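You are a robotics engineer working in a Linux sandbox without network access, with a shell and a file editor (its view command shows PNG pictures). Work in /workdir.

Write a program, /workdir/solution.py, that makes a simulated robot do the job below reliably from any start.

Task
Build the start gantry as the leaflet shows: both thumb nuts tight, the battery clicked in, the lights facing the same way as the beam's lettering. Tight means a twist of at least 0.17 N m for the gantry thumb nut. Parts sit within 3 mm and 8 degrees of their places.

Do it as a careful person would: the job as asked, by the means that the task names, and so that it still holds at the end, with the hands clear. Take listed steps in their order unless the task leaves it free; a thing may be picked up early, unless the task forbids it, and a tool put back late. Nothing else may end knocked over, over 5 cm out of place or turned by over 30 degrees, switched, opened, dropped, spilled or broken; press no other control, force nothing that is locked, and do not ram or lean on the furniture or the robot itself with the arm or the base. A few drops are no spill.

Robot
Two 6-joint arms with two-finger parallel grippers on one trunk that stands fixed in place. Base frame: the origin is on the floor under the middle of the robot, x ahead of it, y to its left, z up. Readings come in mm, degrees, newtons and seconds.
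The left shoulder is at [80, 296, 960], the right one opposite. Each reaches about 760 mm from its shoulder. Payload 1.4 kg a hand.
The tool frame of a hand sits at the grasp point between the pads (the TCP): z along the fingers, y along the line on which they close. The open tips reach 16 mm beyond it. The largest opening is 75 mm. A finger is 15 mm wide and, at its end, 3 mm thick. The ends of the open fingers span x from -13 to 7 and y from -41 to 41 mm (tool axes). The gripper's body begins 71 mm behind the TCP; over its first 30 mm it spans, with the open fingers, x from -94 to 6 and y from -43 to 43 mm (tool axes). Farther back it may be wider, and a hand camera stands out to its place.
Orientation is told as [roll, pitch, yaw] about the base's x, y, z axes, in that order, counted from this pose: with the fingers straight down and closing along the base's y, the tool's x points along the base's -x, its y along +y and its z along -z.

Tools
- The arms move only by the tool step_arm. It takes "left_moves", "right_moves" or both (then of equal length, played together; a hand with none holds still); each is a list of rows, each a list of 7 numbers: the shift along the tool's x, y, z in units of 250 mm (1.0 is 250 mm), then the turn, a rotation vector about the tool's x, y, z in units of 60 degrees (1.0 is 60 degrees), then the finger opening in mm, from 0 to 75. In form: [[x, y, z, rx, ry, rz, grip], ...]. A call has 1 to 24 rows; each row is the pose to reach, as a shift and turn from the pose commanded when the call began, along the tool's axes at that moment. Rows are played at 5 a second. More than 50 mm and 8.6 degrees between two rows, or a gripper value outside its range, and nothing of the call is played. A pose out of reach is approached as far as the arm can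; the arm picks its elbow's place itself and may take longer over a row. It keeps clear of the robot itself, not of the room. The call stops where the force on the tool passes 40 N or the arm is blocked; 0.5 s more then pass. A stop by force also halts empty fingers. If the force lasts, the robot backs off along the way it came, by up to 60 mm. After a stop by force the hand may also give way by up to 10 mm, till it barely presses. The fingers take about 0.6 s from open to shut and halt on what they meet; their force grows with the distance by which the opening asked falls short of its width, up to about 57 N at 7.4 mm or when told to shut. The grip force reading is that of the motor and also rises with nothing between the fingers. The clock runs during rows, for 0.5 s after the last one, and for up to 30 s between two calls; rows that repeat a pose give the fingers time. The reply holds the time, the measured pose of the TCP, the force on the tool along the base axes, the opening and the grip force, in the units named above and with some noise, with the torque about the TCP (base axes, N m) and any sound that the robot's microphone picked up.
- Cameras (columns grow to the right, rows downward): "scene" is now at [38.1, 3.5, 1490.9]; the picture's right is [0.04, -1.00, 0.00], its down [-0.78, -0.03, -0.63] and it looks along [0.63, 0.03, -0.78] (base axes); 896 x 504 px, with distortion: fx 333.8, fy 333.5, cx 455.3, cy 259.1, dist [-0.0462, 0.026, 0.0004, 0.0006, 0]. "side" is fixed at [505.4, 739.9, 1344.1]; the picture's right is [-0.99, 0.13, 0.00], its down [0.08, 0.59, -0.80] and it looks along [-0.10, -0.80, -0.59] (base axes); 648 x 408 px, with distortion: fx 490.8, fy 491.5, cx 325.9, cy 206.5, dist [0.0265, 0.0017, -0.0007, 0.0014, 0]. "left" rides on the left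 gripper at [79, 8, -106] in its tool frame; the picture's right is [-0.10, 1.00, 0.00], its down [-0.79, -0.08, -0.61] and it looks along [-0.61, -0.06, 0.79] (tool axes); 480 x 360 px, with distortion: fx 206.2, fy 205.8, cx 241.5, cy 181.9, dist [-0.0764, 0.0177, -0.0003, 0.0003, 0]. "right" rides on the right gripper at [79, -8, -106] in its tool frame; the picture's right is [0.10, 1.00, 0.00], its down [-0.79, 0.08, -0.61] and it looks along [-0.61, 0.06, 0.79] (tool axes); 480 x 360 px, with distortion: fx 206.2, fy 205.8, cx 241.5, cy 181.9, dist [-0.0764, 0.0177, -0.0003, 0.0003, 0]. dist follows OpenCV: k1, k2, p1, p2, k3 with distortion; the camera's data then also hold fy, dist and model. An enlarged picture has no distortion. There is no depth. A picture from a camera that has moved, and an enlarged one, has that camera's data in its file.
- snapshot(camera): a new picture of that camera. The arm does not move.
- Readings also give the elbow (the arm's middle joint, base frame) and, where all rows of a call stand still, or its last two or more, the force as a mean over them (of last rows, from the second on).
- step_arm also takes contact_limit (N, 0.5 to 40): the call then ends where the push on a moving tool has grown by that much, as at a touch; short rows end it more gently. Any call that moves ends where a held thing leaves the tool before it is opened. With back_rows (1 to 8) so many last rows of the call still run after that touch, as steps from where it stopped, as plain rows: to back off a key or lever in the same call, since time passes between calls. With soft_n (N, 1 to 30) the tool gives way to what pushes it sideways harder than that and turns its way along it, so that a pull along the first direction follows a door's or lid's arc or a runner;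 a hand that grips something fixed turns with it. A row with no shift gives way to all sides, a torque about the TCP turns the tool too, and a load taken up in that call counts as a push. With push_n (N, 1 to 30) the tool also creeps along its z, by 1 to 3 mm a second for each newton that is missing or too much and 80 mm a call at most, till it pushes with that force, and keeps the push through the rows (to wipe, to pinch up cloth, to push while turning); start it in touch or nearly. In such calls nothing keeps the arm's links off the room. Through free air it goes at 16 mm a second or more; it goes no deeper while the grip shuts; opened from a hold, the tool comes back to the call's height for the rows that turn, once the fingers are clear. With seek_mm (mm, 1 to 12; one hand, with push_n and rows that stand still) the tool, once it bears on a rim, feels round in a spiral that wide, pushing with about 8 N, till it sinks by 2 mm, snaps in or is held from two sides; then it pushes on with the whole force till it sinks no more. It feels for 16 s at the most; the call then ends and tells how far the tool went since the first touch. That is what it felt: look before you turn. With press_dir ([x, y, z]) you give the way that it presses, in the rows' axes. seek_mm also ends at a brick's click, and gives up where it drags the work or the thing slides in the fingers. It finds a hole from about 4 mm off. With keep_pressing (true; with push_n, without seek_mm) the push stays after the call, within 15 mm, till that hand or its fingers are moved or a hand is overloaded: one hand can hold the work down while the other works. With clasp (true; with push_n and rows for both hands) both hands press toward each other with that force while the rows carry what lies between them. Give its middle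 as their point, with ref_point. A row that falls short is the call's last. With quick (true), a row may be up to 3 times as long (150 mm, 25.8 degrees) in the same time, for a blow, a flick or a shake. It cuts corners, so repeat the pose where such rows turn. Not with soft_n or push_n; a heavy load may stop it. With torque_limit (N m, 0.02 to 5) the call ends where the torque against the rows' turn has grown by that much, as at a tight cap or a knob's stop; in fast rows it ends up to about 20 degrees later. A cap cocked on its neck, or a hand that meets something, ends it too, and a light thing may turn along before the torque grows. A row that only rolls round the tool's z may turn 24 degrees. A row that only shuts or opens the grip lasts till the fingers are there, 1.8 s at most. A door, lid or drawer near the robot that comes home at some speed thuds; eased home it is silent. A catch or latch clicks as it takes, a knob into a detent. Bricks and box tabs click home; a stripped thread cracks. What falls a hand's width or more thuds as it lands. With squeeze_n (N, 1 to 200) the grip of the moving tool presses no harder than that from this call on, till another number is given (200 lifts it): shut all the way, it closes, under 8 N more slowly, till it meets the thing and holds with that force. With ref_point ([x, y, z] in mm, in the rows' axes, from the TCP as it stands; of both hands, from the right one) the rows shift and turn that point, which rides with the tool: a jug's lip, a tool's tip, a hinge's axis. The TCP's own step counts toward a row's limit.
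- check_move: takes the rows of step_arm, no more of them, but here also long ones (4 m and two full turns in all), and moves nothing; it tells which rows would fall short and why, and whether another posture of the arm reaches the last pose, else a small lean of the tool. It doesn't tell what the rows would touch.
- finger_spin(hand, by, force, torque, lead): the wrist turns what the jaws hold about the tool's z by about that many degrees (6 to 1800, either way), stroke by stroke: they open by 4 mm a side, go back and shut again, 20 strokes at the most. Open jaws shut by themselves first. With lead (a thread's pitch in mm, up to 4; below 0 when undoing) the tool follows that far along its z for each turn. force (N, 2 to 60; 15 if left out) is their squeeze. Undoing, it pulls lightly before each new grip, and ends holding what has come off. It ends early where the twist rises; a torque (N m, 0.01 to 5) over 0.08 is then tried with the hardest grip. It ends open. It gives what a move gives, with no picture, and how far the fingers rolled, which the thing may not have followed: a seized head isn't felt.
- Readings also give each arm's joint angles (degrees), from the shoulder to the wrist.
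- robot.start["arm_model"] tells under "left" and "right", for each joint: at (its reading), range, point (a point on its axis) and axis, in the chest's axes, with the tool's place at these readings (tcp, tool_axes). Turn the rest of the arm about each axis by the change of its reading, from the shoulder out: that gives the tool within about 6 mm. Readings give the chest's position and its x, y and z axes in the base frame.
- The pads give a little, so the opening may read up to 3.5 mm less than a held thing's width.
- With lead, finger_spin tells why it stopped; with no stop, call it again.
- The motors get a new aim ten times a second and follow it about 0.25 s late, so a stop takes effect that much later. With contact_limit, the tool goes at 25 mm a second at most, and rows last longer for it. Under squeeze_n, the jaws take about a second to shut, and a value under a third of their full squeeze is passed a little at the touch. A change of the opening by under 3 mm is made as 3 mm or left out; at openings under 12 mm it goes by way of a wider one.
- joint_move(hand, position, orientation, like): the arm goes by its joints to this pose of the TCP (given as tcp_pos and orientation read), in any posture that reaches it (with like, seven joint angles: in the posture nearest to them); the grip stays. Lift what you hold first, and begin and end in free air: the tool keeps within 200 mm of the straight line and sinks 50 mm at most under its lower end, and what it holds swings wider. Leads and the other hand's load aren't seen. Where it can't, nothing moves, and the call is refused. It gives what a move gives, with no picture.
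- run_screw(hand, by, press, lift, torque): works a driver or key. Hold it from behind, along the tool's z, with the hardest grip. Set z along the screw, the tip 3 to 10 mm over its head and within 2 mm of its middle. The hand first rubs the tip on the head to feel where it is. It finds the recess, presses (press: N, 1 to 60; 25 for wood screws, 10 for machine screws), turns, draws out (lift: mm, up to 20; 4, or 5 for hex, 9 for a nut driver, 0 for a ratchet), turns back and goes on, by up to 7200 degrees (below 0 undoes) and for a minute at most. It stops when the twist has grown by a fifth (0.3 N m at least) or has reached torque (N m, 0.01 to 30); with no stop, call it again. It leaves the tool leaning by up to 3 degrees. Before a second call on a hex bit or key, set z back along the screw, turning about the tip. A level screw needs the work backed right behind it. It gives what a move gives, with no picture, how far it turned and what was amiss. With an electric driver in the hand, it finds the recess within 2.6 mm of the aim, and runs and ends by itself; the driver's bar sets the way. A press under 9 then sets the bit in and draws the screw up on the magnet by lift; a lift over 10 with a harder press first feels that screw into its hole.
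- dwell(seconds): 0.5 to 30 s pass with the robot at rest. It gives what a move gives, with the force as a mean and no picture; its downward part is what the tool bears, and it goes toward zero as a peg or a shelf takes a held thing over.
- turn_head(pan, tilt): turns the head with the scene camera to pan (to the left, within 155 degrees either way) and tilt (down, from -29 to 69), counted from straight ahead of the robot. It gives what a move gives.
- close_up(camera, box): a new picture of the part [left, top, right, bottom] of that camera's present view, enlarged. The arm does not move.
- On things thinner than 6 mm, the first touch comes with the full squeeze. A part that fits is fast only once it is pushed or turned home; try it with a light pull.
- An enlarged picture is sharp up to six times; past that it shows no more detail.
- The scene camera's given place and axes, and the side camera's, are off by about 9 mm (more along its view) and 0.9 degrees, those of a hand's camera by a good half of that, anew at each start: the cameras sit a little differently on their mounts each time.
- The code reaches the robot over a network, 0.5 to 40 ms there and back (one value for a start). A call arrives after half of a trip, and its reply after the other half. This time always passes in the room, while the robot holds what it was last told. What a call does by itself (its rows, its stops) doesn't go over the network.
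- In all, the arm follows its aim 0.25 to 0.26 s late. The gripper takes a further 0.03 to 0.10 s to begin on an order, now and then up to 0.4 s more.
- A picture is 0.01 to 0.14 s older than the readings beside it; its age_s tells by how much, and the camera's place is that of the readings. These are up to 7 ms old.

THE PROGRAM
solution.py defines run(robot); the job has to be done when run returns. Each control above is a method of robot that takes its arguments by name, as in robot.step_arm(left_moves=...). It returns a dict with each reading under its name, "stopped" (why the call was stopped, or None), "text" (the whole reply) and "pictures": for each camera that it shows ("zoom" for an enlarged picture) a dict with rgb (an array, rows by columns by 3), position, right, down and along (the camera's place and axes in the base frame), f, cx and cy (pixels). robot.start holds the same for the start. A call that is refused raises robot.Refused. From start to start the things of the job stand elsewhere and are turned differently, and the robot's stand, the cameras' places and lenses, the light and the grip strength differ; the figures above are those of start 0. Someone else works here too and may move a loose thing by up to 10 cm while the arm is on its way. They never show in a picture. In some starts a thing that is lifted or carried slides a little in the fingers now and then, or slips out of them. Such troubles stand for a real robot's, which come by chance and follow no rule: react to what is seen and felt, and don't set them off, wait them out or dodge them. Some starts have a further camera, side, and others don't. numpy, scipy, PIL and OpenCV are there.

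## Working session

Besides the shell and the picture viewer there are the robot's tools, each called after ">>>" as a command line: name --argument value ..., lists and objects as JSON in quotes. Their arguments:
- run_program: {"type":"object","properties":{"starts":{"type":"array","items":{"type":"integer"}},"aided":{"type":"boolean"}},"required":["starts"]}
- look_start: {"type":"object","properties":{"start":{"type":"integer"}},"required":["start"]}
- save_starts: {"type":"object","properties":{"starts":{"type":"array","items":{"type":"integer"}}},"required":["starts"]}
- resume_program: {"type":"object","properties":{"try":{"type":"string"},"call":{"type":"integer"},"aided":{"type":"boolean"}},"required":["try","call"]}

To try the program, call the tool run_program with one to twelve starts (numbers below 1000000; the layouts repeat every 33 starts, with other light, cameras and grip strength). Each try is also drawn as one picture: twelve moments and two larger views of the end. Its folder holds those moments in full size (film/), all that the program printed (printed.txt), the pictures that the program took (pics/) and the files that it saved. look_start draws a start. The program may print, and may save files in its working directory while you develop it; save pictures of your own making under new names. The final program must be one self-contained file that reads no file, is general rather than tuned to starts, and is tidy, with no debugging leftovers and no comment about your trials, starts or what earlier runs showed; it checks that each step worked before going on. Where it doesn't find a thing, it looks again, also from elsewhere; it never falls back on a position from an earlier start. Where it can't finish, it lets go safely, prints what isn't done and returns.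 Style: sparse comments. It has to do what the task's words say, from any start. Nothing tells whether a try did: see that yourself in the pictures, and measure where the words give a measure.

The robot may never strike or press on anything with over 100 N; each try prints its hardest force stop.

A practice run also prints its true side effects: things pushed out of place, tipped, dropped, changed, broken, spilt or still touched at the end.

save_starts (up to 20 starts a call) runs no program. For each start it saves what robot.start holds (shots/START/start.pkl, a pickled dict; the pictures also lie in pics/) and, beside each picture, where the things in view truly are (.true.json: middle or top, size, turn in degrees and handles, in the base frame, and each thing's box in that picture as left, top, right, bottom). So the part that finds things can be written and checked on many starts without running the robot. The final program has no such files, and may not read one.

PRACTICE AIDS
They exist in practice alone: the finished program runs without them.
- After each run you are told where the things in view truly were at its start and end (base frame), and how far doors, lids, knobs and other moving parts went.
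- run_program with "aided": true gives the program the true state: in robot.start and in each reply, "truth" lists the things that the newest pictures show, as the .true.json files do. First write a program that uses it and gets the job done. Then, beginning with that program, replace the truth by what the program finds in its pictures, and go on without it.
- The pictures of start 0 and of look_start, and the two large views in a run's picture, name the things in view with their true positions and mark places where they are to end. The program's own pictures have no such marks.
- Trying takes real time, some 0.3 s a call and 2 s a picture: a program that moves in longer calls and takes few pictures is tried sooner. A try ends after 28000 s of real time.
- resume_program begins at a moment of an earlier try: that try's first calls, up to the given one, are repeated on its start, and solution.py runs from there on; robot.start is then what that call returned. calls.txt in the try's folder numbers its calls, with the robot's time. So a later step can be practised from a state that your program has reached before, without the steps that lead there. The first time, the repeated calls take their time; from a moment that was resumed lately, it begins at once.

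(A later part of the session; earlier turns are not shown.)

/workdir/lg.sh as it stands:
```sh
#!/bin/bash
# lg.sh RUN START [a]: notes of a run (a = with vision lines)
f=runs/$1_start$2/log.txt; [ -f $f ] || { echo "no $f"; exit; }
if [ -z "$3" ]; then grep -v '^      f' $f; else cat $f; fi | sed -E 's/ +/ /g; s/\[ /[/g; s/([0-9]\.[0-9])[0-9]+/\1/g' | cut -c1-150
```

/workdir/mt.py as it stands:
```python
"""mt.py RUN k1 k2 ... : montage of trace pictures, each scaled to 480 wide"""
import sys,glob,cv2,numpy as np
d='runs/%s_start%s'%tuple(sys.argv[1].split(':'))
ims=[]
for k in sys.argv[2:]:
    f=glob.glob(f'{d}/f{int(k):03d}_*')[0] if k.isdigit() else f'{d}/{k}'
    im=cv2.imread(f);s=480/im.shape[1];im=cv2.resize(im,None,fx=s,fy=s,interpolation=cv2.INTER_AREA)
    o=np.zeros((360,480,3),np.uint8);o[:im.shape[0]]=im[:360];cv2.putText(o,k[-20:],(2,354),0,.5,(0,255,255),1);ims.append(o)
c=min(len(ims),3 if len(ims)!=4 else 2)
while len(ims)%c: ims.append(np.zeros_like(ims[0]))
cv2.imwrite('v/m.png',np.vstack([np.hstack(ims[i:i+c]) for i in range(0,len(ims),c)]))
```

```bash
cd /workdir && wc -l src/* && cat src/f_eyes.py
```

```text
   211 src/a_geom.py
   276 src/b_shapes.py
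   282 src/c_vision.py
   145 src/d_belief.py
   231 src/e_arm.py
   384 src/f_eyes.py
   322 src/g_plan.py
   434 src/h_job.py
   682 src/i_build.py
  2967 total


# ---------------------------------------------------------------- the things

UPRIGHT, LEANING, OVER = np.eye(3), rx(-100 * RAD), rx(math.pi)
FACE_UP, FACE_DOWN, LEFT_DOWN, RIGHT_DOWN = (r(a * RAD) for r, a in ((rx, -90), (rx, 90), (ry, -90), (ry, 90)))
ANY_FACE = [(R, 360) for R in (UPRIGHT, FACE_UP, FACE_DOWN, LEFT_DOWN, RIGHT_DOWN, OVER)]
LAST_RESORT = 30


def spins(n):
    return np.array([tf(R=rz(2 * math.pi * k / n)) for k in range(n)])


class Thing:
    """A shape with what is needed to find it and to handle it.

    Its colour shows along a spine of some girth. `rests` pairs each tilt in which it can lie with the turn that
    repeats it, `tippy` is the cost of putting it down so, and `twins` are the turns that leave it looking the same.
    A pinch is an axis, two corners 1 mm inside the block that the fingers take, and the points to take it at;
    without points it is taken as low as the table allows.
    """

    def __init__(self, shape, colour, spine, girth, rests, pinches=(), twins=spins(1), tippy=(0,) * 6):
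        self.shape, self.colour, self.girth, self.rests = shape, colour, girth, rests
        self.pinches, self.twins, self.tippy = pinches, twins, tippy
        self.spine = np.atleast_2d(np.array(spine, float))


def nearest_twin(thing, T, wanted):
    """The symmetry by which a pose comes nearest to another."""
    return max(thing.twins, key=lambda S: np.trace(wanted[:3, :3].T @ T[:3, :3] @ S[:3, :3]))


def all_things():
    def along(a, b, n=8):
        return np.linspace(a, b, n)

    things = {
        'leaflet': Thing(leaflet_shape(), WHITE, along((-210, 0, 0), (210, 0, 0)), 10, [(rz(-110 * RAD), 40)]),
        'base': Thing(base_shape(), CHEQUER, along((-90, 0, 5), (90, 0, 5)), 18, [(UPRIGHT, 180)], twins=spins(2)),
        'beam': Thing(beam_shape(), BLUE, along((-130, 0, 10), (130, 0, 10)), 12, ANY_FACE[:3] + ANY_FACE[5:],
                      [(axis, (-50, -12, 1), (50, 12, 15), [(x, 0, 8)]) for axis, x in ((1, -2), (2, -13))],
                      tippy=(0, 0, 0, LAST_RESORT)),
        'rack': Thing(rack_shape(), SHADE, along((-78, 0, 16), (78, 0, 16), 4), 5, [(rz(60 * RAD), 60)],
                      twins=spins(2)),
        'battery': Thing(battery_shape(), DARK, (0, 0, 23), 12,
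                         [(FACE_UP, 360), (LEFT_DOWN, 360), (UPRIGHT, 180), (OVER, 180)],
                         [(axis, (-12, -7.5, 1), (12, 7.5, 45), points) for axis, points in enumerate((
                             [(0, 0, 23), (0, -4, 27), (0, 4, 27), (0, 0, 36)], [(0, 0, 23), (0, 0, 36)],
                             [(0, 0, 23), (0, -4, 23), (0, 4, 23)]))],
                         spins(2), (0, 0.5, 0.2, LAST_RESORT)),
        'flag': Thing(flag_shape(), WHITE, (0, 0, 22), 8, ANY_FACE[:4],
                      [(axis, (-8, -8, 13), (8, 8, 33), [(0, 0, 23), (0, 0, 28)] + edge)
                       for axis, edge in enumerate(([(0, y, 30) for y in (-5, -3, 3, 5)], []))],
                      tippy=(7, 0, 0, LAST_RESORT))}
    for name, colour in (('red', RED), ('yellow', YELLOW), ('green', GREEN)):
        things[name + ' light'] = Thing(light_shape(colour), colour, (0, 0, 26), 11, ANY_FACE,
                                        [(0, (-11, -9, 13), (11, 9, 39), [(0, 0, 29), (0, 0, 20)]),
                                         (1, (-9, -12, 17), (9, 9, 37), [(0, -1.5, 29)])], tippy=(1, 0, 0.3, 0, 0, 0))
    for number in '12':
        things['tower ' + number] = Thing(
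            tower_shape(), GREY, along((0, 0, 10), (0, 0, 110)), 11, [(UPRIGHT, 90), (LEFT_DOWN, 180)],
            [(1, (-12, -11, 0), (12, 11, 120), [(0, 0, 108), (0, 0, 92), (0, 0, 70)])],
            np.vstack([spins(4), spins(4) @ tf((0, 0, TOWER), OVER)]), (0, LAST_RESORT))
    for number in '12':
        things['nut ' + number] = Thing(
            nut_shape(), ORANGE, (0, 0, 8), 10, [(UPRIGHT, 1), (FACE_UP, 360), (LEANING, 360), (OVER, 1)],
            [(1, (-4, -11.6, 1), (4, 11.6, NUT), [])], spins(24), (0, 4, 8, LAST_RESORT))
    return things


# ---------------------------------------------------------------- looking

MOUNT = np.array([79.5, 7.75, -106.35])
SCENE = 'scene camera'
SURPRISING = 25
END_OVER_END = tf((0, 0, 46), OVER)
CHEQUER_REPEATS = 14 * np.array([(2, 0, 0), (-2, 0, 0), (1, 1, 0), (1, -1, 0), (-1, 1, 0), (-1, -1, 0)])
hand_model = functools.lru_cache(8)(lambda halves: hand_shape(halves / 2))


class Eyes:
    """Takes pictures, and brings the belief in line with what they show."""

    def __init__(self, robot, belief, arms, things):
        self.robot, self.belief, self.arms, self.things = robot, belief, arms, things
        self.known, self.phantoms, self.wood = [], [], (195, 158, 104)
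        self.surprise = self.merit = 0.0
        self.lenses = {name + ' camera': picture for name, picture in robot.start['pictures'].items()}
        for hand in SIDE:
            M = inv(read_pose(robot.start, hand)) @ camera_pose(self.lenses[hand + ' camera'])
            belief.put(hand + ' camera', hand, tf(MOUNT * (1, SIDE[hand], 1), M[:3, :3]), variance((4.5, 3, 5.5), 0.45))

    def face_table(self):
        self.robot.turn_head(pan=0, tilt=56)
        picture = self.robot.snapshot(camera='scene')['pictures']['scene']
        self.belief.put(SCENE, 'robot', camera_pose(picture), variance(8, 0.8))

    def shape(self, name):
        return hand_model(round(2 * self.arms[name].width)) if name in SIDE else self.things[name].shape

    def corners(self, name):
        return apply(self.belief.pose(name), self.shape(name).corners)

    def picture(self, camera, points=None, margin=0.0):
        """An enlarged picture that holds these points and `margin` mm round them; without points, the whole view."""
        lens, C = self.lenses[camera], self.belief.pose(camera)
        size = np.array(lens['rgb'].shape[1::-1])
        low, high = np.zeros(2), size
        if points is not None:
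            c = apply(inv(C), np.atleast_2d(points))
            depth = np.maximum(c[:, 2:], 20)
            xy = c[:, :2] / depth
            r2 = np.minimum((xy ** 2).sum(1, keepdims=True), 2.5)
            k1, k2 = lens.get('dist', (0, 0))[:2]
            uv = xy * (1 + k1 * r2 + k2 * r2 ** 2) * lens['f'] + (lens['cx'], lens['cy'])
            pad = margin * lens['f'] / depth
            low, high = np.clip((uv - pad).min(0), 0, size), np.clip((uv + pad).max(0), 0, size)
        half = size / 2 * np.clip(((high - low) / size).max(), 1 / 6, 1)
        middle = np.clip((low + high) / 2, half, size - half)
        box = [int(v) for v in np.r_[middle - half, middle + half]]
        view = View(self.robot.close_up(camera=camera.split()[0], box=box)['pictures']['zoom'], C, self.wood)
        view.camera, self.wood = camera, view.wood
        return view

    def blockers(self, view, name, centre, reach):
        """What may stand between the camera and a ball."""
        eye, found = view.pose[:3, 3], []
        way, distance = unit(centre - eye), np.linalg.norm(centre - eye)
        for other in self.known + list(SIDE):
            if other == name:
                continue
            parts = [(self.shape(other), self.belief.pose(other))]
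            if other in SIDE and not view.camera.startswith(other):
                parts.append((Balls(other, self.arms[other].q, self.arms[other].width), tf()))
            for shape, T in parts:
                d = apply(T, shape.centre) - eye
                t = np.clip(d @ way, 0, distance)
                if np.linalg.norm(d - t * way) < shape.reach + reach * t / distance:
                    found.append((shape, T))
        return found

    def spread(self, camera, name):
        """By how many millimetres the thing's outline may be off across the view."""
        T, shape = self.belief.pose(name), self.shape(name)
        cov, eye = self.belief.doubt(camera, name), self.belief.pose(camera)[:3, 3]
        ends, worst = apply(T, shape.centre + 0.5 * np.diag(np.ptp(shape.corners, axis=0))), 0.0
        for p in [T[:3, 3]] if name in SIDE else ends:
            way = unit(p - eye)
            A = (np.eye(3) - np.outer(way, way)) @ lever(p - T[:3, 3])[:3]
            worst = max(worst, np.linalg.eigvalsh(A @ cov @ A.T)[-1])
        return math.sqrt(worst)

    def measure(self, views, name, more=0.0, start=None):
        """Fits a known thing in the pictures: True if it is there, False if it isn't, None if it is out of sight.

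        `more` asks for so much more of its edges to show."""
        camera, shape, T = views[0].camera, self.shape(name), self.belief.pose(name)
        for view in views:
            view.pose = self.belief.pose(camera)
        blockers = self.blockers(views[0], name, apply(T, shape.centre), shape.reach + 20)
        if probes(views[0], shape, T, blockers, 3)[1].clip(0).sum() < 60:
            return None
        best = track(views, shape, T, self.belief.doubt(camera, name), self.spread(camera, name), blockers, start)
        if best.length < 25:
            return None
        self.trace(views, name, best, blockers)  #D
        (colour,), area = match(views[0], shape, best.pose, blockers=blockers, surround=False)
        least = max(self.least(name) + more, 0.68 * (self.weigh(camera, name, best)[1] > SURPRISING))
        shown = best.backed + 0.3 * min(colour / (area + 10), 0)
        self.merit = shown - self.least(name)
        if shown < least:
            return False
        self.accept(camera, name, best)
        return True

    @staticmethod
    def least(name):
        """The share of its edges that a thing has to show; the base's chequer shows many in a wrong place too."""
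        return {'base': 0.66, 'nut': 0.48, 'battery': 0.48}.get(name.split()[0], 0.54)

    def pursue(self, views, name, cov, about=(0, 0, 0)):
        """Measures a thing, and where it isn't as believed, allows for a move of that covariance."""
        found = self.measure(views, name)
        if found is False:
            before = self.belief.copy()
            self.belief.loosen(name, cov, about)
            found = self.measure(views, name, 0.03)
            if not found:
                self.belief.restore(before)
        return found

    def gone(self, view, name):
        """Whether a picture shows the thing's place, without the thing."""
        shape, T = self.shape(name), self.belief.pose(name)
        view.pose, centre = self.belief.pose(view.camera), apply(T, shape.centre)
        blockers = self.blockers(view, name, centre, shape.reach + 10)
        uv, area, _ = probes(view, shape, T)
        distance = np.linalg.norm(centre - view.pose[:3, 3])
        if not view.holds(uv, 8).all() or distance > 2.2 * view.f or centre[2] > view.pose[2, 3] - 0.4 * distance:
            return False
        T = slide(view, shape, T, 3 + 3 * self.spread(view.camera, name), blockers)
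        (score,), seen = match(view, shape, T, blockers=blockers, surround=False)
        return seen > 0.7 * area.clip(0).sum() and score < -0.3 * seen

    def weigh(self, camera, name, seen):
        """The noise of a sighting, and by how many variances it is off the belief."""
        noise = np.linalg.inv(seen.information + np.linalg.inv(variance(1e3, 1e3))) + variance(0.1, 0.06)
        if name != 'table':
            shape = self.shape(name)
            sight = apply(seen.pose, shape.centre) - self.belief.pose(camera)[:3, 3]
            noise[:3, :3] += np.outer(sight, sight) * (3.5 * shape.rough ** 2 / shape.reach) ** 2
        off = gap(seen.pose, self.belief.pose(name))
        return noise, off @ np.linalg.solve(self.belief.doubt(camera, name) + noise, off)

    def accept(self, camera, name, seen):
        C = self.belief.pose(camera)
        noise, self.surprise = self.weigh(camera, name, seen)
        if self.surprise > SURPRISING:
            noise = noise + self.belief.excuse(name, gap(seen.pose, self.belief.pose(name)))
        self.belief.observe(camera, name, inv(C) @ seen.pose, np.linalg.inv(axes(C).T @ noise @ axes(C)))

    def check_fingers(self, hand):
        view = self.picture(hand + ' camera', [apply(self.belief.pose(hand), (0, y, z))
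                                               for y in (-40, 40) for z in (-40, 16)], 10)
        return self.measure([view], hand)

    def overview(self):
        return self.picture(SCENE, [(x, y, TABLE) for x in (170, 850) for y in (-620, 560)])

    def find_table(self, view):
        """Finds the table by its far edge and right end, and the leaflet by the notch that it makes in that edge."""
        grid = np.stack(np.meshgrid(np.arange(200, 1000, 4.0), np.arange(-800, 600, 4.0)), -1)
        uv = view.project(lifted(grid.reshape(-1, 2), TABLE))[0].reshape(grid.shape)
        wood = cv2.morphologyEx((sample(view.colour(WOOD), uv) * view.holds(uv) > 0.5).astype(np.uint8),
                                cv2.MORPH_OPEN, np.ones((5, 5)))
        labels = cv2.connectedComponents(wood)[1]
        top = labels == np.bincount(labels[labels > 0], minlength=2)[1:].argmax() + 1
        if top.sum() < 4000:
            raise Trouble('the table was not seen')
        edge = np.array([row[on][-1] for row, on in zip(grid, top) if on.any()])
        R = max((rz(a * RAD)[:2, :2] for a in np.arange(-15, 15.1, 0.5)),
                key=lambda R: np.exp(-abs(edge @ R[:, 0] - np.percentile(edge @ R[:, 0], 88)) / 5).sum())
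        corner = R @ (np.percentile(edge @ R[:, 0], 88), np.percentile(grid[top] @ R[:, 1], 0.3))
        T = tf(np.r_[corner, TABLE], rz(heading(R)))
        seen = fit([view], table_shape(), T, np.linalg.inv(variance((15, 15, 4), (0.4, 0.4, 2))), (), 16)
        self.trace([view], 'table', seen, ())  #D
        self.belief.put('table', None, T, variance((40, 40, 0.1), (0.01, 0.01, 10)))
        self.accept(SCENE, 'table', seen._replace(information=np.linalg.inv(variance((4, 4, 8), (2, 2, 0.5)))))
        depth, along = ((edge - corner) @ R).T
        notch = (depth < -70) & (depth > -300) & (along > 60) & (along < TABLE_WIDTH - 60)
        if notch.sum() > 40:
            self.find(view, 'leaflet', [np.r_[np.median(edge[notch], axis=0), TABLE]])

    def on_table(self, points, margin):
        x, y, _ = apply(inv(self.belief.pose('table')), points).T
        return (x < -margin) & (x > margin - TABLE_DEPTH) & (y > margin) & (y < TABLE_WIDTH - margin)

    def suspects(self, view, name, count):
        """The spots on the table where a picture shows the thing's colour, and no known thing accounts for it."""
        thing, free = self.things[name], np.ones(view.size[::-1], np.float32)
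        for other in self.known:
            for block, half in self.shape(other).blocks if other != name else ():
                uv, depth = view.project(apply(self.belief.pose(other) @ block, (half + 1.5) * CUBE))
                if depth.min() > 20:
                    cv2.fillConvexPoly(free, cv2.convexHull(uv.astype(np.int32)), 0.4 * (other[:-1] == name[:-1]))
        heat = view.colour(thing.colour) * free
        heat = view.blurred(heat, 0.6 * thing.girth) - 1.5 * view.blurred(heat, 2.2 * thing.girth)
        heat *= np.minimum(4 * view.blurred(view.colour(WOOD), 3 * thing.girth), 1)
        for hand, arm in self.arms.items():
            P, radii = arm_balls(hand, arm.q, arm.width)
            radii = radii + 3 + 2 * math.sqrt(np.trace(self.belief.doubt(view.camera, hand)[:3, :3]) / 3)
            for (u, v), depth, radius in zip(*view.project(P), radii):
                if depth > 2 * radius + 20:
                    cv2.circle(heat, (int(u), int(v)), int(radius * view.f / depth), 0, -1)
        step = min(8, thing.girth)
        grid = np.stack(np.meshgrid(np.arange(150, 900, step), np.arange(-650, 620, step), 0.0), -1).reshape(-1, 3)
        grid = grid[self.on_table(grid, 0)]
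        reach = np.linalg.norm(thing.spine[-1] - thing.spine[0]) / 2
        best, spots = np.zeros(len(grid)), grid.copy()
        for R, period in thing.rests[:2 if thing.colour == GREY else 1]:
            level = reach > 0 and abs((R @ unit(thing.spine[-1] - thing.spine[0]))[2]) < 0.5
            span = min(period, 180) * RAD
            turns = math.ceil(span * reach / thing.girth * 1.5) if level else 1
            for yaw in np.linspace(0, span, turns, endpoint=False):
                spine = apply(resting(thing.shape, rz(yaw) @ R, (0, 0)), thing.spine)
                uv = view.project((grid[:, None] + spine).reshape(-1, 3))[0].reshape(len(grid), -1, 2)
                score = np.sqrt((sample(heat, uv.swapaxes(0, 1)).T * view.holds(uv)).clip(0)).mean(1) ** 2
                spots[score > best] = grid[score > best] + spine.mean(0)
                best = np.maximum(best, score)
        for other in self.known:
            if other != name and other[:-1] == name[:-1]:
                best[np.linalg.norm((spots - self.corners(other).mean(0))[:, :2], axis=1) < 24] = 0
        for other, point in self.phantoms:
            if other[:-1] == name[:-1] and view.camera == SCENE:
                best[np.linalg.norm((spots - point)[:, :2], axis=1) < 20] *= 0.1
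        found = []
        while len(found) < count and best.max() > 0.03:
            found.append(spots[best.argmax()].copy())
            best[np.linalg.norm((spots - found[-1])[:, :2], axis=1) < 30 + 0.4 * reach] = 0
        return found

    def identify(self, view, name, point, span, believed=None):
        """The best fit of a thing that rests on the table near a point; its usual and its believed pose count more."""
        thing = self.things[name]
        blockers = self.blockers(view, name, point, thing.shape.reach + span)
        starts = guesses(view, thing.shape, thing.rests, thing.spine.mean(0), point, span, blockers,
                         min(8, 2 * len(thing.rests)))
        tried = [self.examine(view, name, T, span, blockers) for T in starts + [believed] * (believed is not None)]

        def merit(f):
            usual = ((f.pose @ thing.twins)[:, 2, :3] @ thing.rests[0][0][2]).max() > 0.9
            return f.score + (usual + 1.6 * (believed is not None and f is tried[-1])) * (4 + 0.05 * f.length)

        if thing.colour == CHEQUER:
            best = max(tried, key=merit).pose
            tried = [self.examine(view, name, best @ tf(shift), 20, blockers) for shift in CHEQUER_REPEATS] + tried
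        best = max(tried, key=merit)
        if name == 'battery' and self.upended(view, best.pose, blockers):
            best = best._replace(pose=best.pose @ END_OVER_END)
        self.trace([view], name, best, blockers, tried)  #D
        return best

    def upended(self, view, T, blockers):
        """Whether the battery's band is at the other end than in this pose; where it doesn't show, as last believed."""
        facing = unit(apply(inv(T), view.pose[:3, 3]))[1]
        P = apply(T, [(x, 8.5 * np.sign(facing), z) for z in (38.6, 7.4) for x in np.linspace(-10, 10, 11)])
        uv = view.project(P)[0]
        red, green, _ = sample(view.image, uv[None])[0].T * (view.holds(uv) & ~view.hidden(P, blockers))
        here, there = np.median((green - red).reshape(2, -1), axis=1) * (abs(facing) > 0.19)
        agreement = T[:3, 2] @ self.belief.pose('battery')[:3, 2] if 'battery' in self.belief.local else 0
        return here + 6 * agreement < there

    def examine(self, view, name, T, span, blockers):
        shape = self.shape(name)
        T = slide(view, shape, T, span / 5, blockers, level=True)
        prior = np.linalg.inv(variance((10, 10, 1.2 if shape.reach < 100 else 8), (1, 1, 12)))
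        return fit([view], shape, T, prior, blockers, 1.5 + shape.reach / 60)

    def taken(self, name, T):
        """Whether another known thing is where this one would be."""
        centres = [apply(self.belief.pose(other), self.shape(other).centre) for other in self.known if other != name]
        return any(np.linalg.norm(centre - apply(T, self.shape(name).centre)) < 16 for centre in centres)

    def find(self, view, name, points=None):
        """Searches a picture for a thing that rests on the table, and looks closer at what may be it."""
        thing, found = self.things[name], []
        view.pose = self.belief.pose(view.camera)
        span = 12 + 0.2 * thing.shape.reach
        for point in points or self.suspects(view, name, 4):
            close = self.picture(view.camera, point, span + (1.1 if len(thing.spine) > 1 else 1.5) * thing.shape.reach)
            seen = self.identify(close, name, point, span)
            if not self.taken(name, seen.pose):
                found.append(seen)
                if seen.backed > 0.7 and seen.coloured > 0.3 and seen.length > 60:
                    break
        found = [f for f in found if f.backed > max(self.least(name), 0.55) and f.coloured > 0 and f.length > 55
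                 and self.on_table(apply(f.pose, thing.shape.centre), 0)]
        if found:
            seen = max(found, key=lambda f: f.score)
            if name in self.belief.local:
                seen = seen._replace(pose=seen.pose @ nearest_twin(thing, seen.pose, self.belief.pose(name)))
            self.lay(view.camera, name, seen)
        return bool(found)

    def lay(self, camera, name, seen):
        """Starts afresh with a thing that was seen resting on the table."""
        self.belief.put(name, None, seen.pose, np.zeros((6, 6)))
        self.lay_as_is(name, 40, 30)
        self.accept(camera, name, seen)
        if name not in self.known:
            self.known.append(name)

    def lay_as_is(self, name, shift=3, yaw=5):
        """Lets a thing rest on the table where it is believed to be, in the nearest tilt in which it can lie."""
        thing, T = self.things[name], self.belief.pose(name)
        R = max((R for R, _ in thing.rests), key=lambda R: max(R[2] @ (T @ S)[2, :3] for S in thing.twins))
        T = T @ max(thing.twins[::-1], key=lambda S: round(R[2] @ (T @ S)[2, :3], 3) + 1e-4 * np.trace(S))
        T = resting(thing.shape, rz(heading(T[:3, :3] @ R.T)) @ R, apply(T, thing.shape.centre))
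        lying = R[2, 2] < 0.9
        self.belief.put(name, None, T, np.zeros((6, 6)))
        self.belief.loosen(name, variance((shift, shift, 0.3 + 0.3 * lying), (0.2 + lying, 0.2 + lying, yaw)),
                           thing.shape.centre)
```

```bash
cd /workdir && ./lg.sh 036 117 | sed -n '150,260p' | cut -c1-130; grep -E 'f0(12|13|3[1-9])|f4(3[3-9]|4[0-9]) ' runs/036_start117/log.txt | cut -c1-200 | head -30
```

```text
 1179 [933] == battery: right cost 5.7 tilt 38 stop [260. 80. 740.]
 1194 [944] width 25.3 of 26.0 force 53.8
 1208 [956] put down at height 1.0 off [-1.7 -4.1 1.1 -0.6 0.6 0.0]
 1212 [961] == battery: right cost 1.6 tilt 15 stop None
 1226 [974] width 25.3 of 26.0 force 53.8
 1235 [981] witness merit 0.9 of 6 from [57.2 212.0 97.3]
 1247 [996] aligned 1 [0.2 -0.2 10.9 -0.3 0.1 -0.1] way [0.1 0.0] sd [0.1 0.1 0.1 0.1 0.2 0.1]
 1249 [997] sunk [0.1 0.3 5.6 0.1 0.3 -0.1]
 1249 [1001] seen [0.1 -0.0 6.8 0.0 0.2 -0.1]
 1257 [1017] aligned 1 [0.1 -0.5 10.3 0.0 0.2 0.5] way [0.1 0.0] sd [0.1 0.1 0.1 0.1 0.2 0.1]
 1259 [1018] sunk [0.3 0.2 5.0 0.7 0.5 0.6]
 1259 [1022] seen [0.1 -0. 5.9 0.6 0.5 0.5]
 1268 [1026] pressed 9 [0.1 0.4 5.0 0.7 0.5 0.5] [1.4, 1.1, 8.1]
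 1270 [1027] pressed 12 [-0.1 0.4 4.2 0.9 0.5 0.5] [1.5, 0.0, 10.1]
 1271 [1028] pressed 15 [-0.2 0.6 2.1 1.1 0.6 0.5] [-0.3, -0.7, 12.1]
 1272 [1029] SAYS ['heard: snap']
 1272 [1029] pressed 18 [-0.1 0.9 -2.0 1.3 0.7 0.5] [0.8, 0.8, 15.7]
 1279 [1038] seated ['right camera', 'left camera'] [-0.3 0.1 0.2 1.0 1.1 0.2]
 1279 [1039] == red light: right cost 1.7 tilt 30 stop None
 1291 [1049] width 22.1 of 23 force 54.3
 1297 [1055] witness merit 0.9 of 15 from [-122.8 146.9 137.1]
 1307 [1071] aligned 1 [0.2 -0.3 15.2 0.3 0.1 -0.0] way [0.1 0.0] sd [0.1 0.2 0.1 0.3 0.1 0.1]
 1309 [1072] sunk [-0.3 0.6 2.1 1.6 0.7 -0.0]
 1309 [1076] seen [-0.3 0.3 2.2 1.5 0.8 0.0]
 1309 [1076] felt [-0.0 0.3 2.0 1.5 0.8 0.0]
 1311 [1081] pressed [-0.4 0.3 0.7 1.6 0.9 0.1]
 1316 [1089] seated ['right camera', 'left camera'] [0.0 -0.0 0.3 -0.0 -0.1 0.5]
 1316 [1090] == green light: right cost 2.2 tilt 15 stop None
 1334 [1102] width 23.0 of 24 force 54.2
 1343 [1109] witness merit 0.9 of 3 from [-46.1 211.6 97.9 ]
 1356 [1130] aligned 2 [0.7 -0.2 14.8 -0.0 -0.2 0.2] way [0.0 0.1] sd [0.7 0.2 0.2 0.2 0.6 0.4]
 1358 [1131] sunk [1.1 -0.6 10.4 0. -0.1 0.1]
 1362 [1132] wiggled [1.7 1.8 2.7 1.2 0.3 0.8]
 1362 [1136] seen [2.0 0.2 2.6 1.2 0.1 0.7]
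 1362 [1136] felt [1.5 -0.0 2.6 1.3 0.2 0.7]
 1365 [1141] pressed [3.1 1.2 -1.1 3.9 0.6 1.3]
 1371 [1149] seated ['right camera', 'left camera'] [0.0 -0.1 -0.7 0.1 0. -0.1]
 1371 [1150] == yellow light: right cost 1.9 tilt 30 stop None
 1389 [1163] width 22.1 of 23 force 54.0
 1400 [1170] witness merit 0.9 of 10 from [-115.2 180.9 98.4]
 1410 [1186] aligned 1 [-0.1 -0.7 14.7 0.0 0.3 0.7] way [0.1 0.1 ] sd [0.1 0.2 0.1 0.4 0.2 0.1]
 1412 [1187] sunk [0.0 0.5 3.6 1.2 0.7 0.8]
 1412 [1191] seen [-0.1 0.0 3.7 1.0 0.7 0.7 ]
 1412 [1191] felt [-0.0 0.0 3.6 1.0 0.7 0.7 ]
 1414 [1196] pressed [-0.4 0.0 0.4 1.1 1.1 0.7 ]
 1420 [1204] seated ['right camera', 'left camera'] [0.0 0.1 0.2 0.5 0.1 1.1]
 1420 [1205] == flag: right cost 2.9 tilt 52 stop None
 1434 [1216] TROUBLE the flag is no longer there
 1438 [1221] == flag: right cost 4.5 tilt 52 stop None
 1446 [1229] TROUBLE the flag is no longer there
 1450 [1234] == flag: right cost 7.4 tilt 30 stop [402.2 54.3 870.4]
 1463 [1244] width 17.0 of 18 force 54.3
 1470 [1250] witness merit 0.8 of 6 from [-119.4 202.9 24.2]
 1484 [1273] aligned 2 [0.3 -0.2 14.6 -0.2 1.0 -0.1] way [0.1 0.1] sd [0.1 0.1 0.1 0.1 0.1 0.3]
 1486 [1274] sunk [-0.2 0.5 5.6 0.5 1.6 -0.1]
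 1486 [1278] seen [-0.1 0.6 5.7 0.4 1.7 -0.1]
 1486 [1278] felt [-0.1 0.0 5.3 0.4 1.7 -0.1]
 1488 [1283] pressed [-0.1 0.5 0.2 0.7 1.9 -0.1]
 1493 [1291] seated ['right camera', 'left camera'] [0.1 0.6 -0.0 0.4 0.1 -0.2]
 1493 [1292] == flag: left cost 2.0 tilt 30 stop None
 1512 [1305] width 17.0 of 18 force 54.7
 1520 [1311] witness merit 0.9 of 11 from [-164.9 -93.7 137.6]
 1532 [1331] aligned 2 [-0.2 -0.3 14.6 0.6 1.1 -0.1 ] way [0.1 -0.0] sd [0.1 0.2 0.1 0.3 0.1 0.4]
 1534 [1332] sunk [0.3 0.3 3.5 1.7 0.3 -0.0]
 1534 [1336] seen [0.2 0.3 4.3 1.6 0.4 -0.0]
 1534 [1336] felt [0.0 0.3 4.1 1.6 0.4 -0.0]
 1535 [1341] pressed [0.4 0.4 0.5 1.7 0.0 -0.0]
 1541 [1349] seated ['left camera', 'right camera'] [0.0 -0.1 0.1 0.3 0.0 -1.0]
 1552 [1355] seated ['scene camera'] [0.2 -0.1 -0.0 0.8 0.1 0.5 ]
 1552 [1357] seated ['scene camera'] [-0.3 0.1 -0.2 0.5 -0.0 -0.7]
 1552 [1359] seated ['scene camera'] [-0.1 -0.0 0.1 0.1 -0.3 -0.1]
 1552 [1361] seated ['scene camera'] [-0.0 0.0 -0.1 0.3 0.3 0.5]
 1552 [1363] seated ['scene camera'] [0.2 -0.2 -0.1 0.3 -0.2 -0.4]
      f012 18 t9 scene yellow light b0.80 c0.90 L127 [0. 0. 0. 0. 0. 0.] id
      f013 19 t9 scene green light b0.72 c0.69 L156 [0. 0. 0. 0. 0. 0.] id
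      f031 58 t81 right yellow light b0.79 c0.80 L250 [ 0.4 -0.7 -2.2 -1.2  0.2 -0.9] id
      f032 58 t81 right yellow light b0.79 c0.79 L250 [ 0.4 -0.5 -2.3 -0.9  0.2 -0.9]
      f033 61 t84 right yellow light b0.76 c0.76 L258 [-0.8  2.2  0.6 -0.5 -0.1  0.1]
      f034 63 t85 right yellow light b0.75 c0.45 L258 [-0.3  0.3  0.2 -0.3  0.  -0.2]
      f035 70 t92 right yellow light b0.68 c0.48 L255 [-0.2 -0.1  0.  -0.1  0.1  0.3]
      f036 73 t97 right yellow light b0.70 c0.47 L256 [ 0.   0.  -0.  -0.2  0.1  0.1]
      f037 74 t97 right base b0.67 c0.17 L1046 [-4.   0.  -3.4 -0.4 -0.5  0.5]
      f038 83 t107 right yellow light b0.75 c0.76 L257 [ 2.1  2.1 -1.4 -0.8  1.2 -0.4] id
      f039 83 t107 right yellow light b0.74 c0.75 L256 [ 2.5  2.4 -1.5 -0.5  0.8 -0.4]
      f433 1095 t1327 right green light b0.75 c0.70 L120 [ 0.3 -0.9 -2.  -0.3  0.3  0.3] id
      f434 1095 t1327 right green light b0.75 c0.71 L118 [ 0.  -0.8 -1.3 -0.3 -0.7  0.2]
      f435 1098 t1330 right green light b0.79 c0.67 L125 [ 0.6 -1.6 -3.3 -0.6  1.8 -0.1]
      f436 1100 t1332 right green light b0.78 c0.67 L138 [-0.1  0.3 -1.5 -0.3 -0.1  0.2]
      f437 1104 t1336 right green light b0.78 c0.68 L114 [ 0.8 -0.4 -2.  -0.1 -1.4  0.3]
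      f438 1108 t1343 right green light b0.78 c0.63 L101 [ 4.9  0.6 -1.4 -0.7  1.   1.5]
      f439 1109 t1343 right beam b0.81 c0.99 L467 [ 0.5 -0.6  0.8 -0.1  0.1 -0.2]
      f440 1112 t1347 left  base b0.89 c0.83 L1096 [ 0.3  0.7  0.4  0.1 -0.   0.1]
      f441 1115 t1349 right beam b0.82 c0.99 L609 [ 0.1  0.5  1.2  0.  -0.1 -0.1]
      f442 1115 t1349 right green light b0.78 c0.62 L101 [ 0.6  0.1  0.2  0.1 -0.7  0.3]
      f443 1117 t1349 left  beam b0.67 c0.51 L514 [ 0.3 -0.8 -0.2  0.1 -0.1  0.1]
      f444 1117 t1349 left  green light b0.52 c0.25 L130 [-1.  -0.4  0.2  0.5 -1.8 -0.6]
      f445 1117 t1349 left  green light b0.52 c0.23 L130 [-1.  -0.2  0.3  0.4 -1.9 -0.5]
      f446 1123 t1354 right beam b0.82 c0.99 L637 [ 0.5 -0.9  0.3 -0.1 -0.  -0.3]
      f447 1123 t1354 right green light b0.75 c0.62 L117 [ 1.   0.1  0.4  0.2 -0.6 -0.2]
      f448 1125 t1354 left  beam b0.65 c0.46 L511 [ 0.2 -0.6 -0.2  0.  -0.1  0. ]
      f449 1125 t1354 left  green light b0.53 c0.26 L130 [-1.6 -0.4 -0.1  0.3 -1.3 -0.3]
```

```bash
cd /workdir && python3 mt.py 036:117 13 433 434 435 436 437 438 444 575
```

```text
(no output)
```

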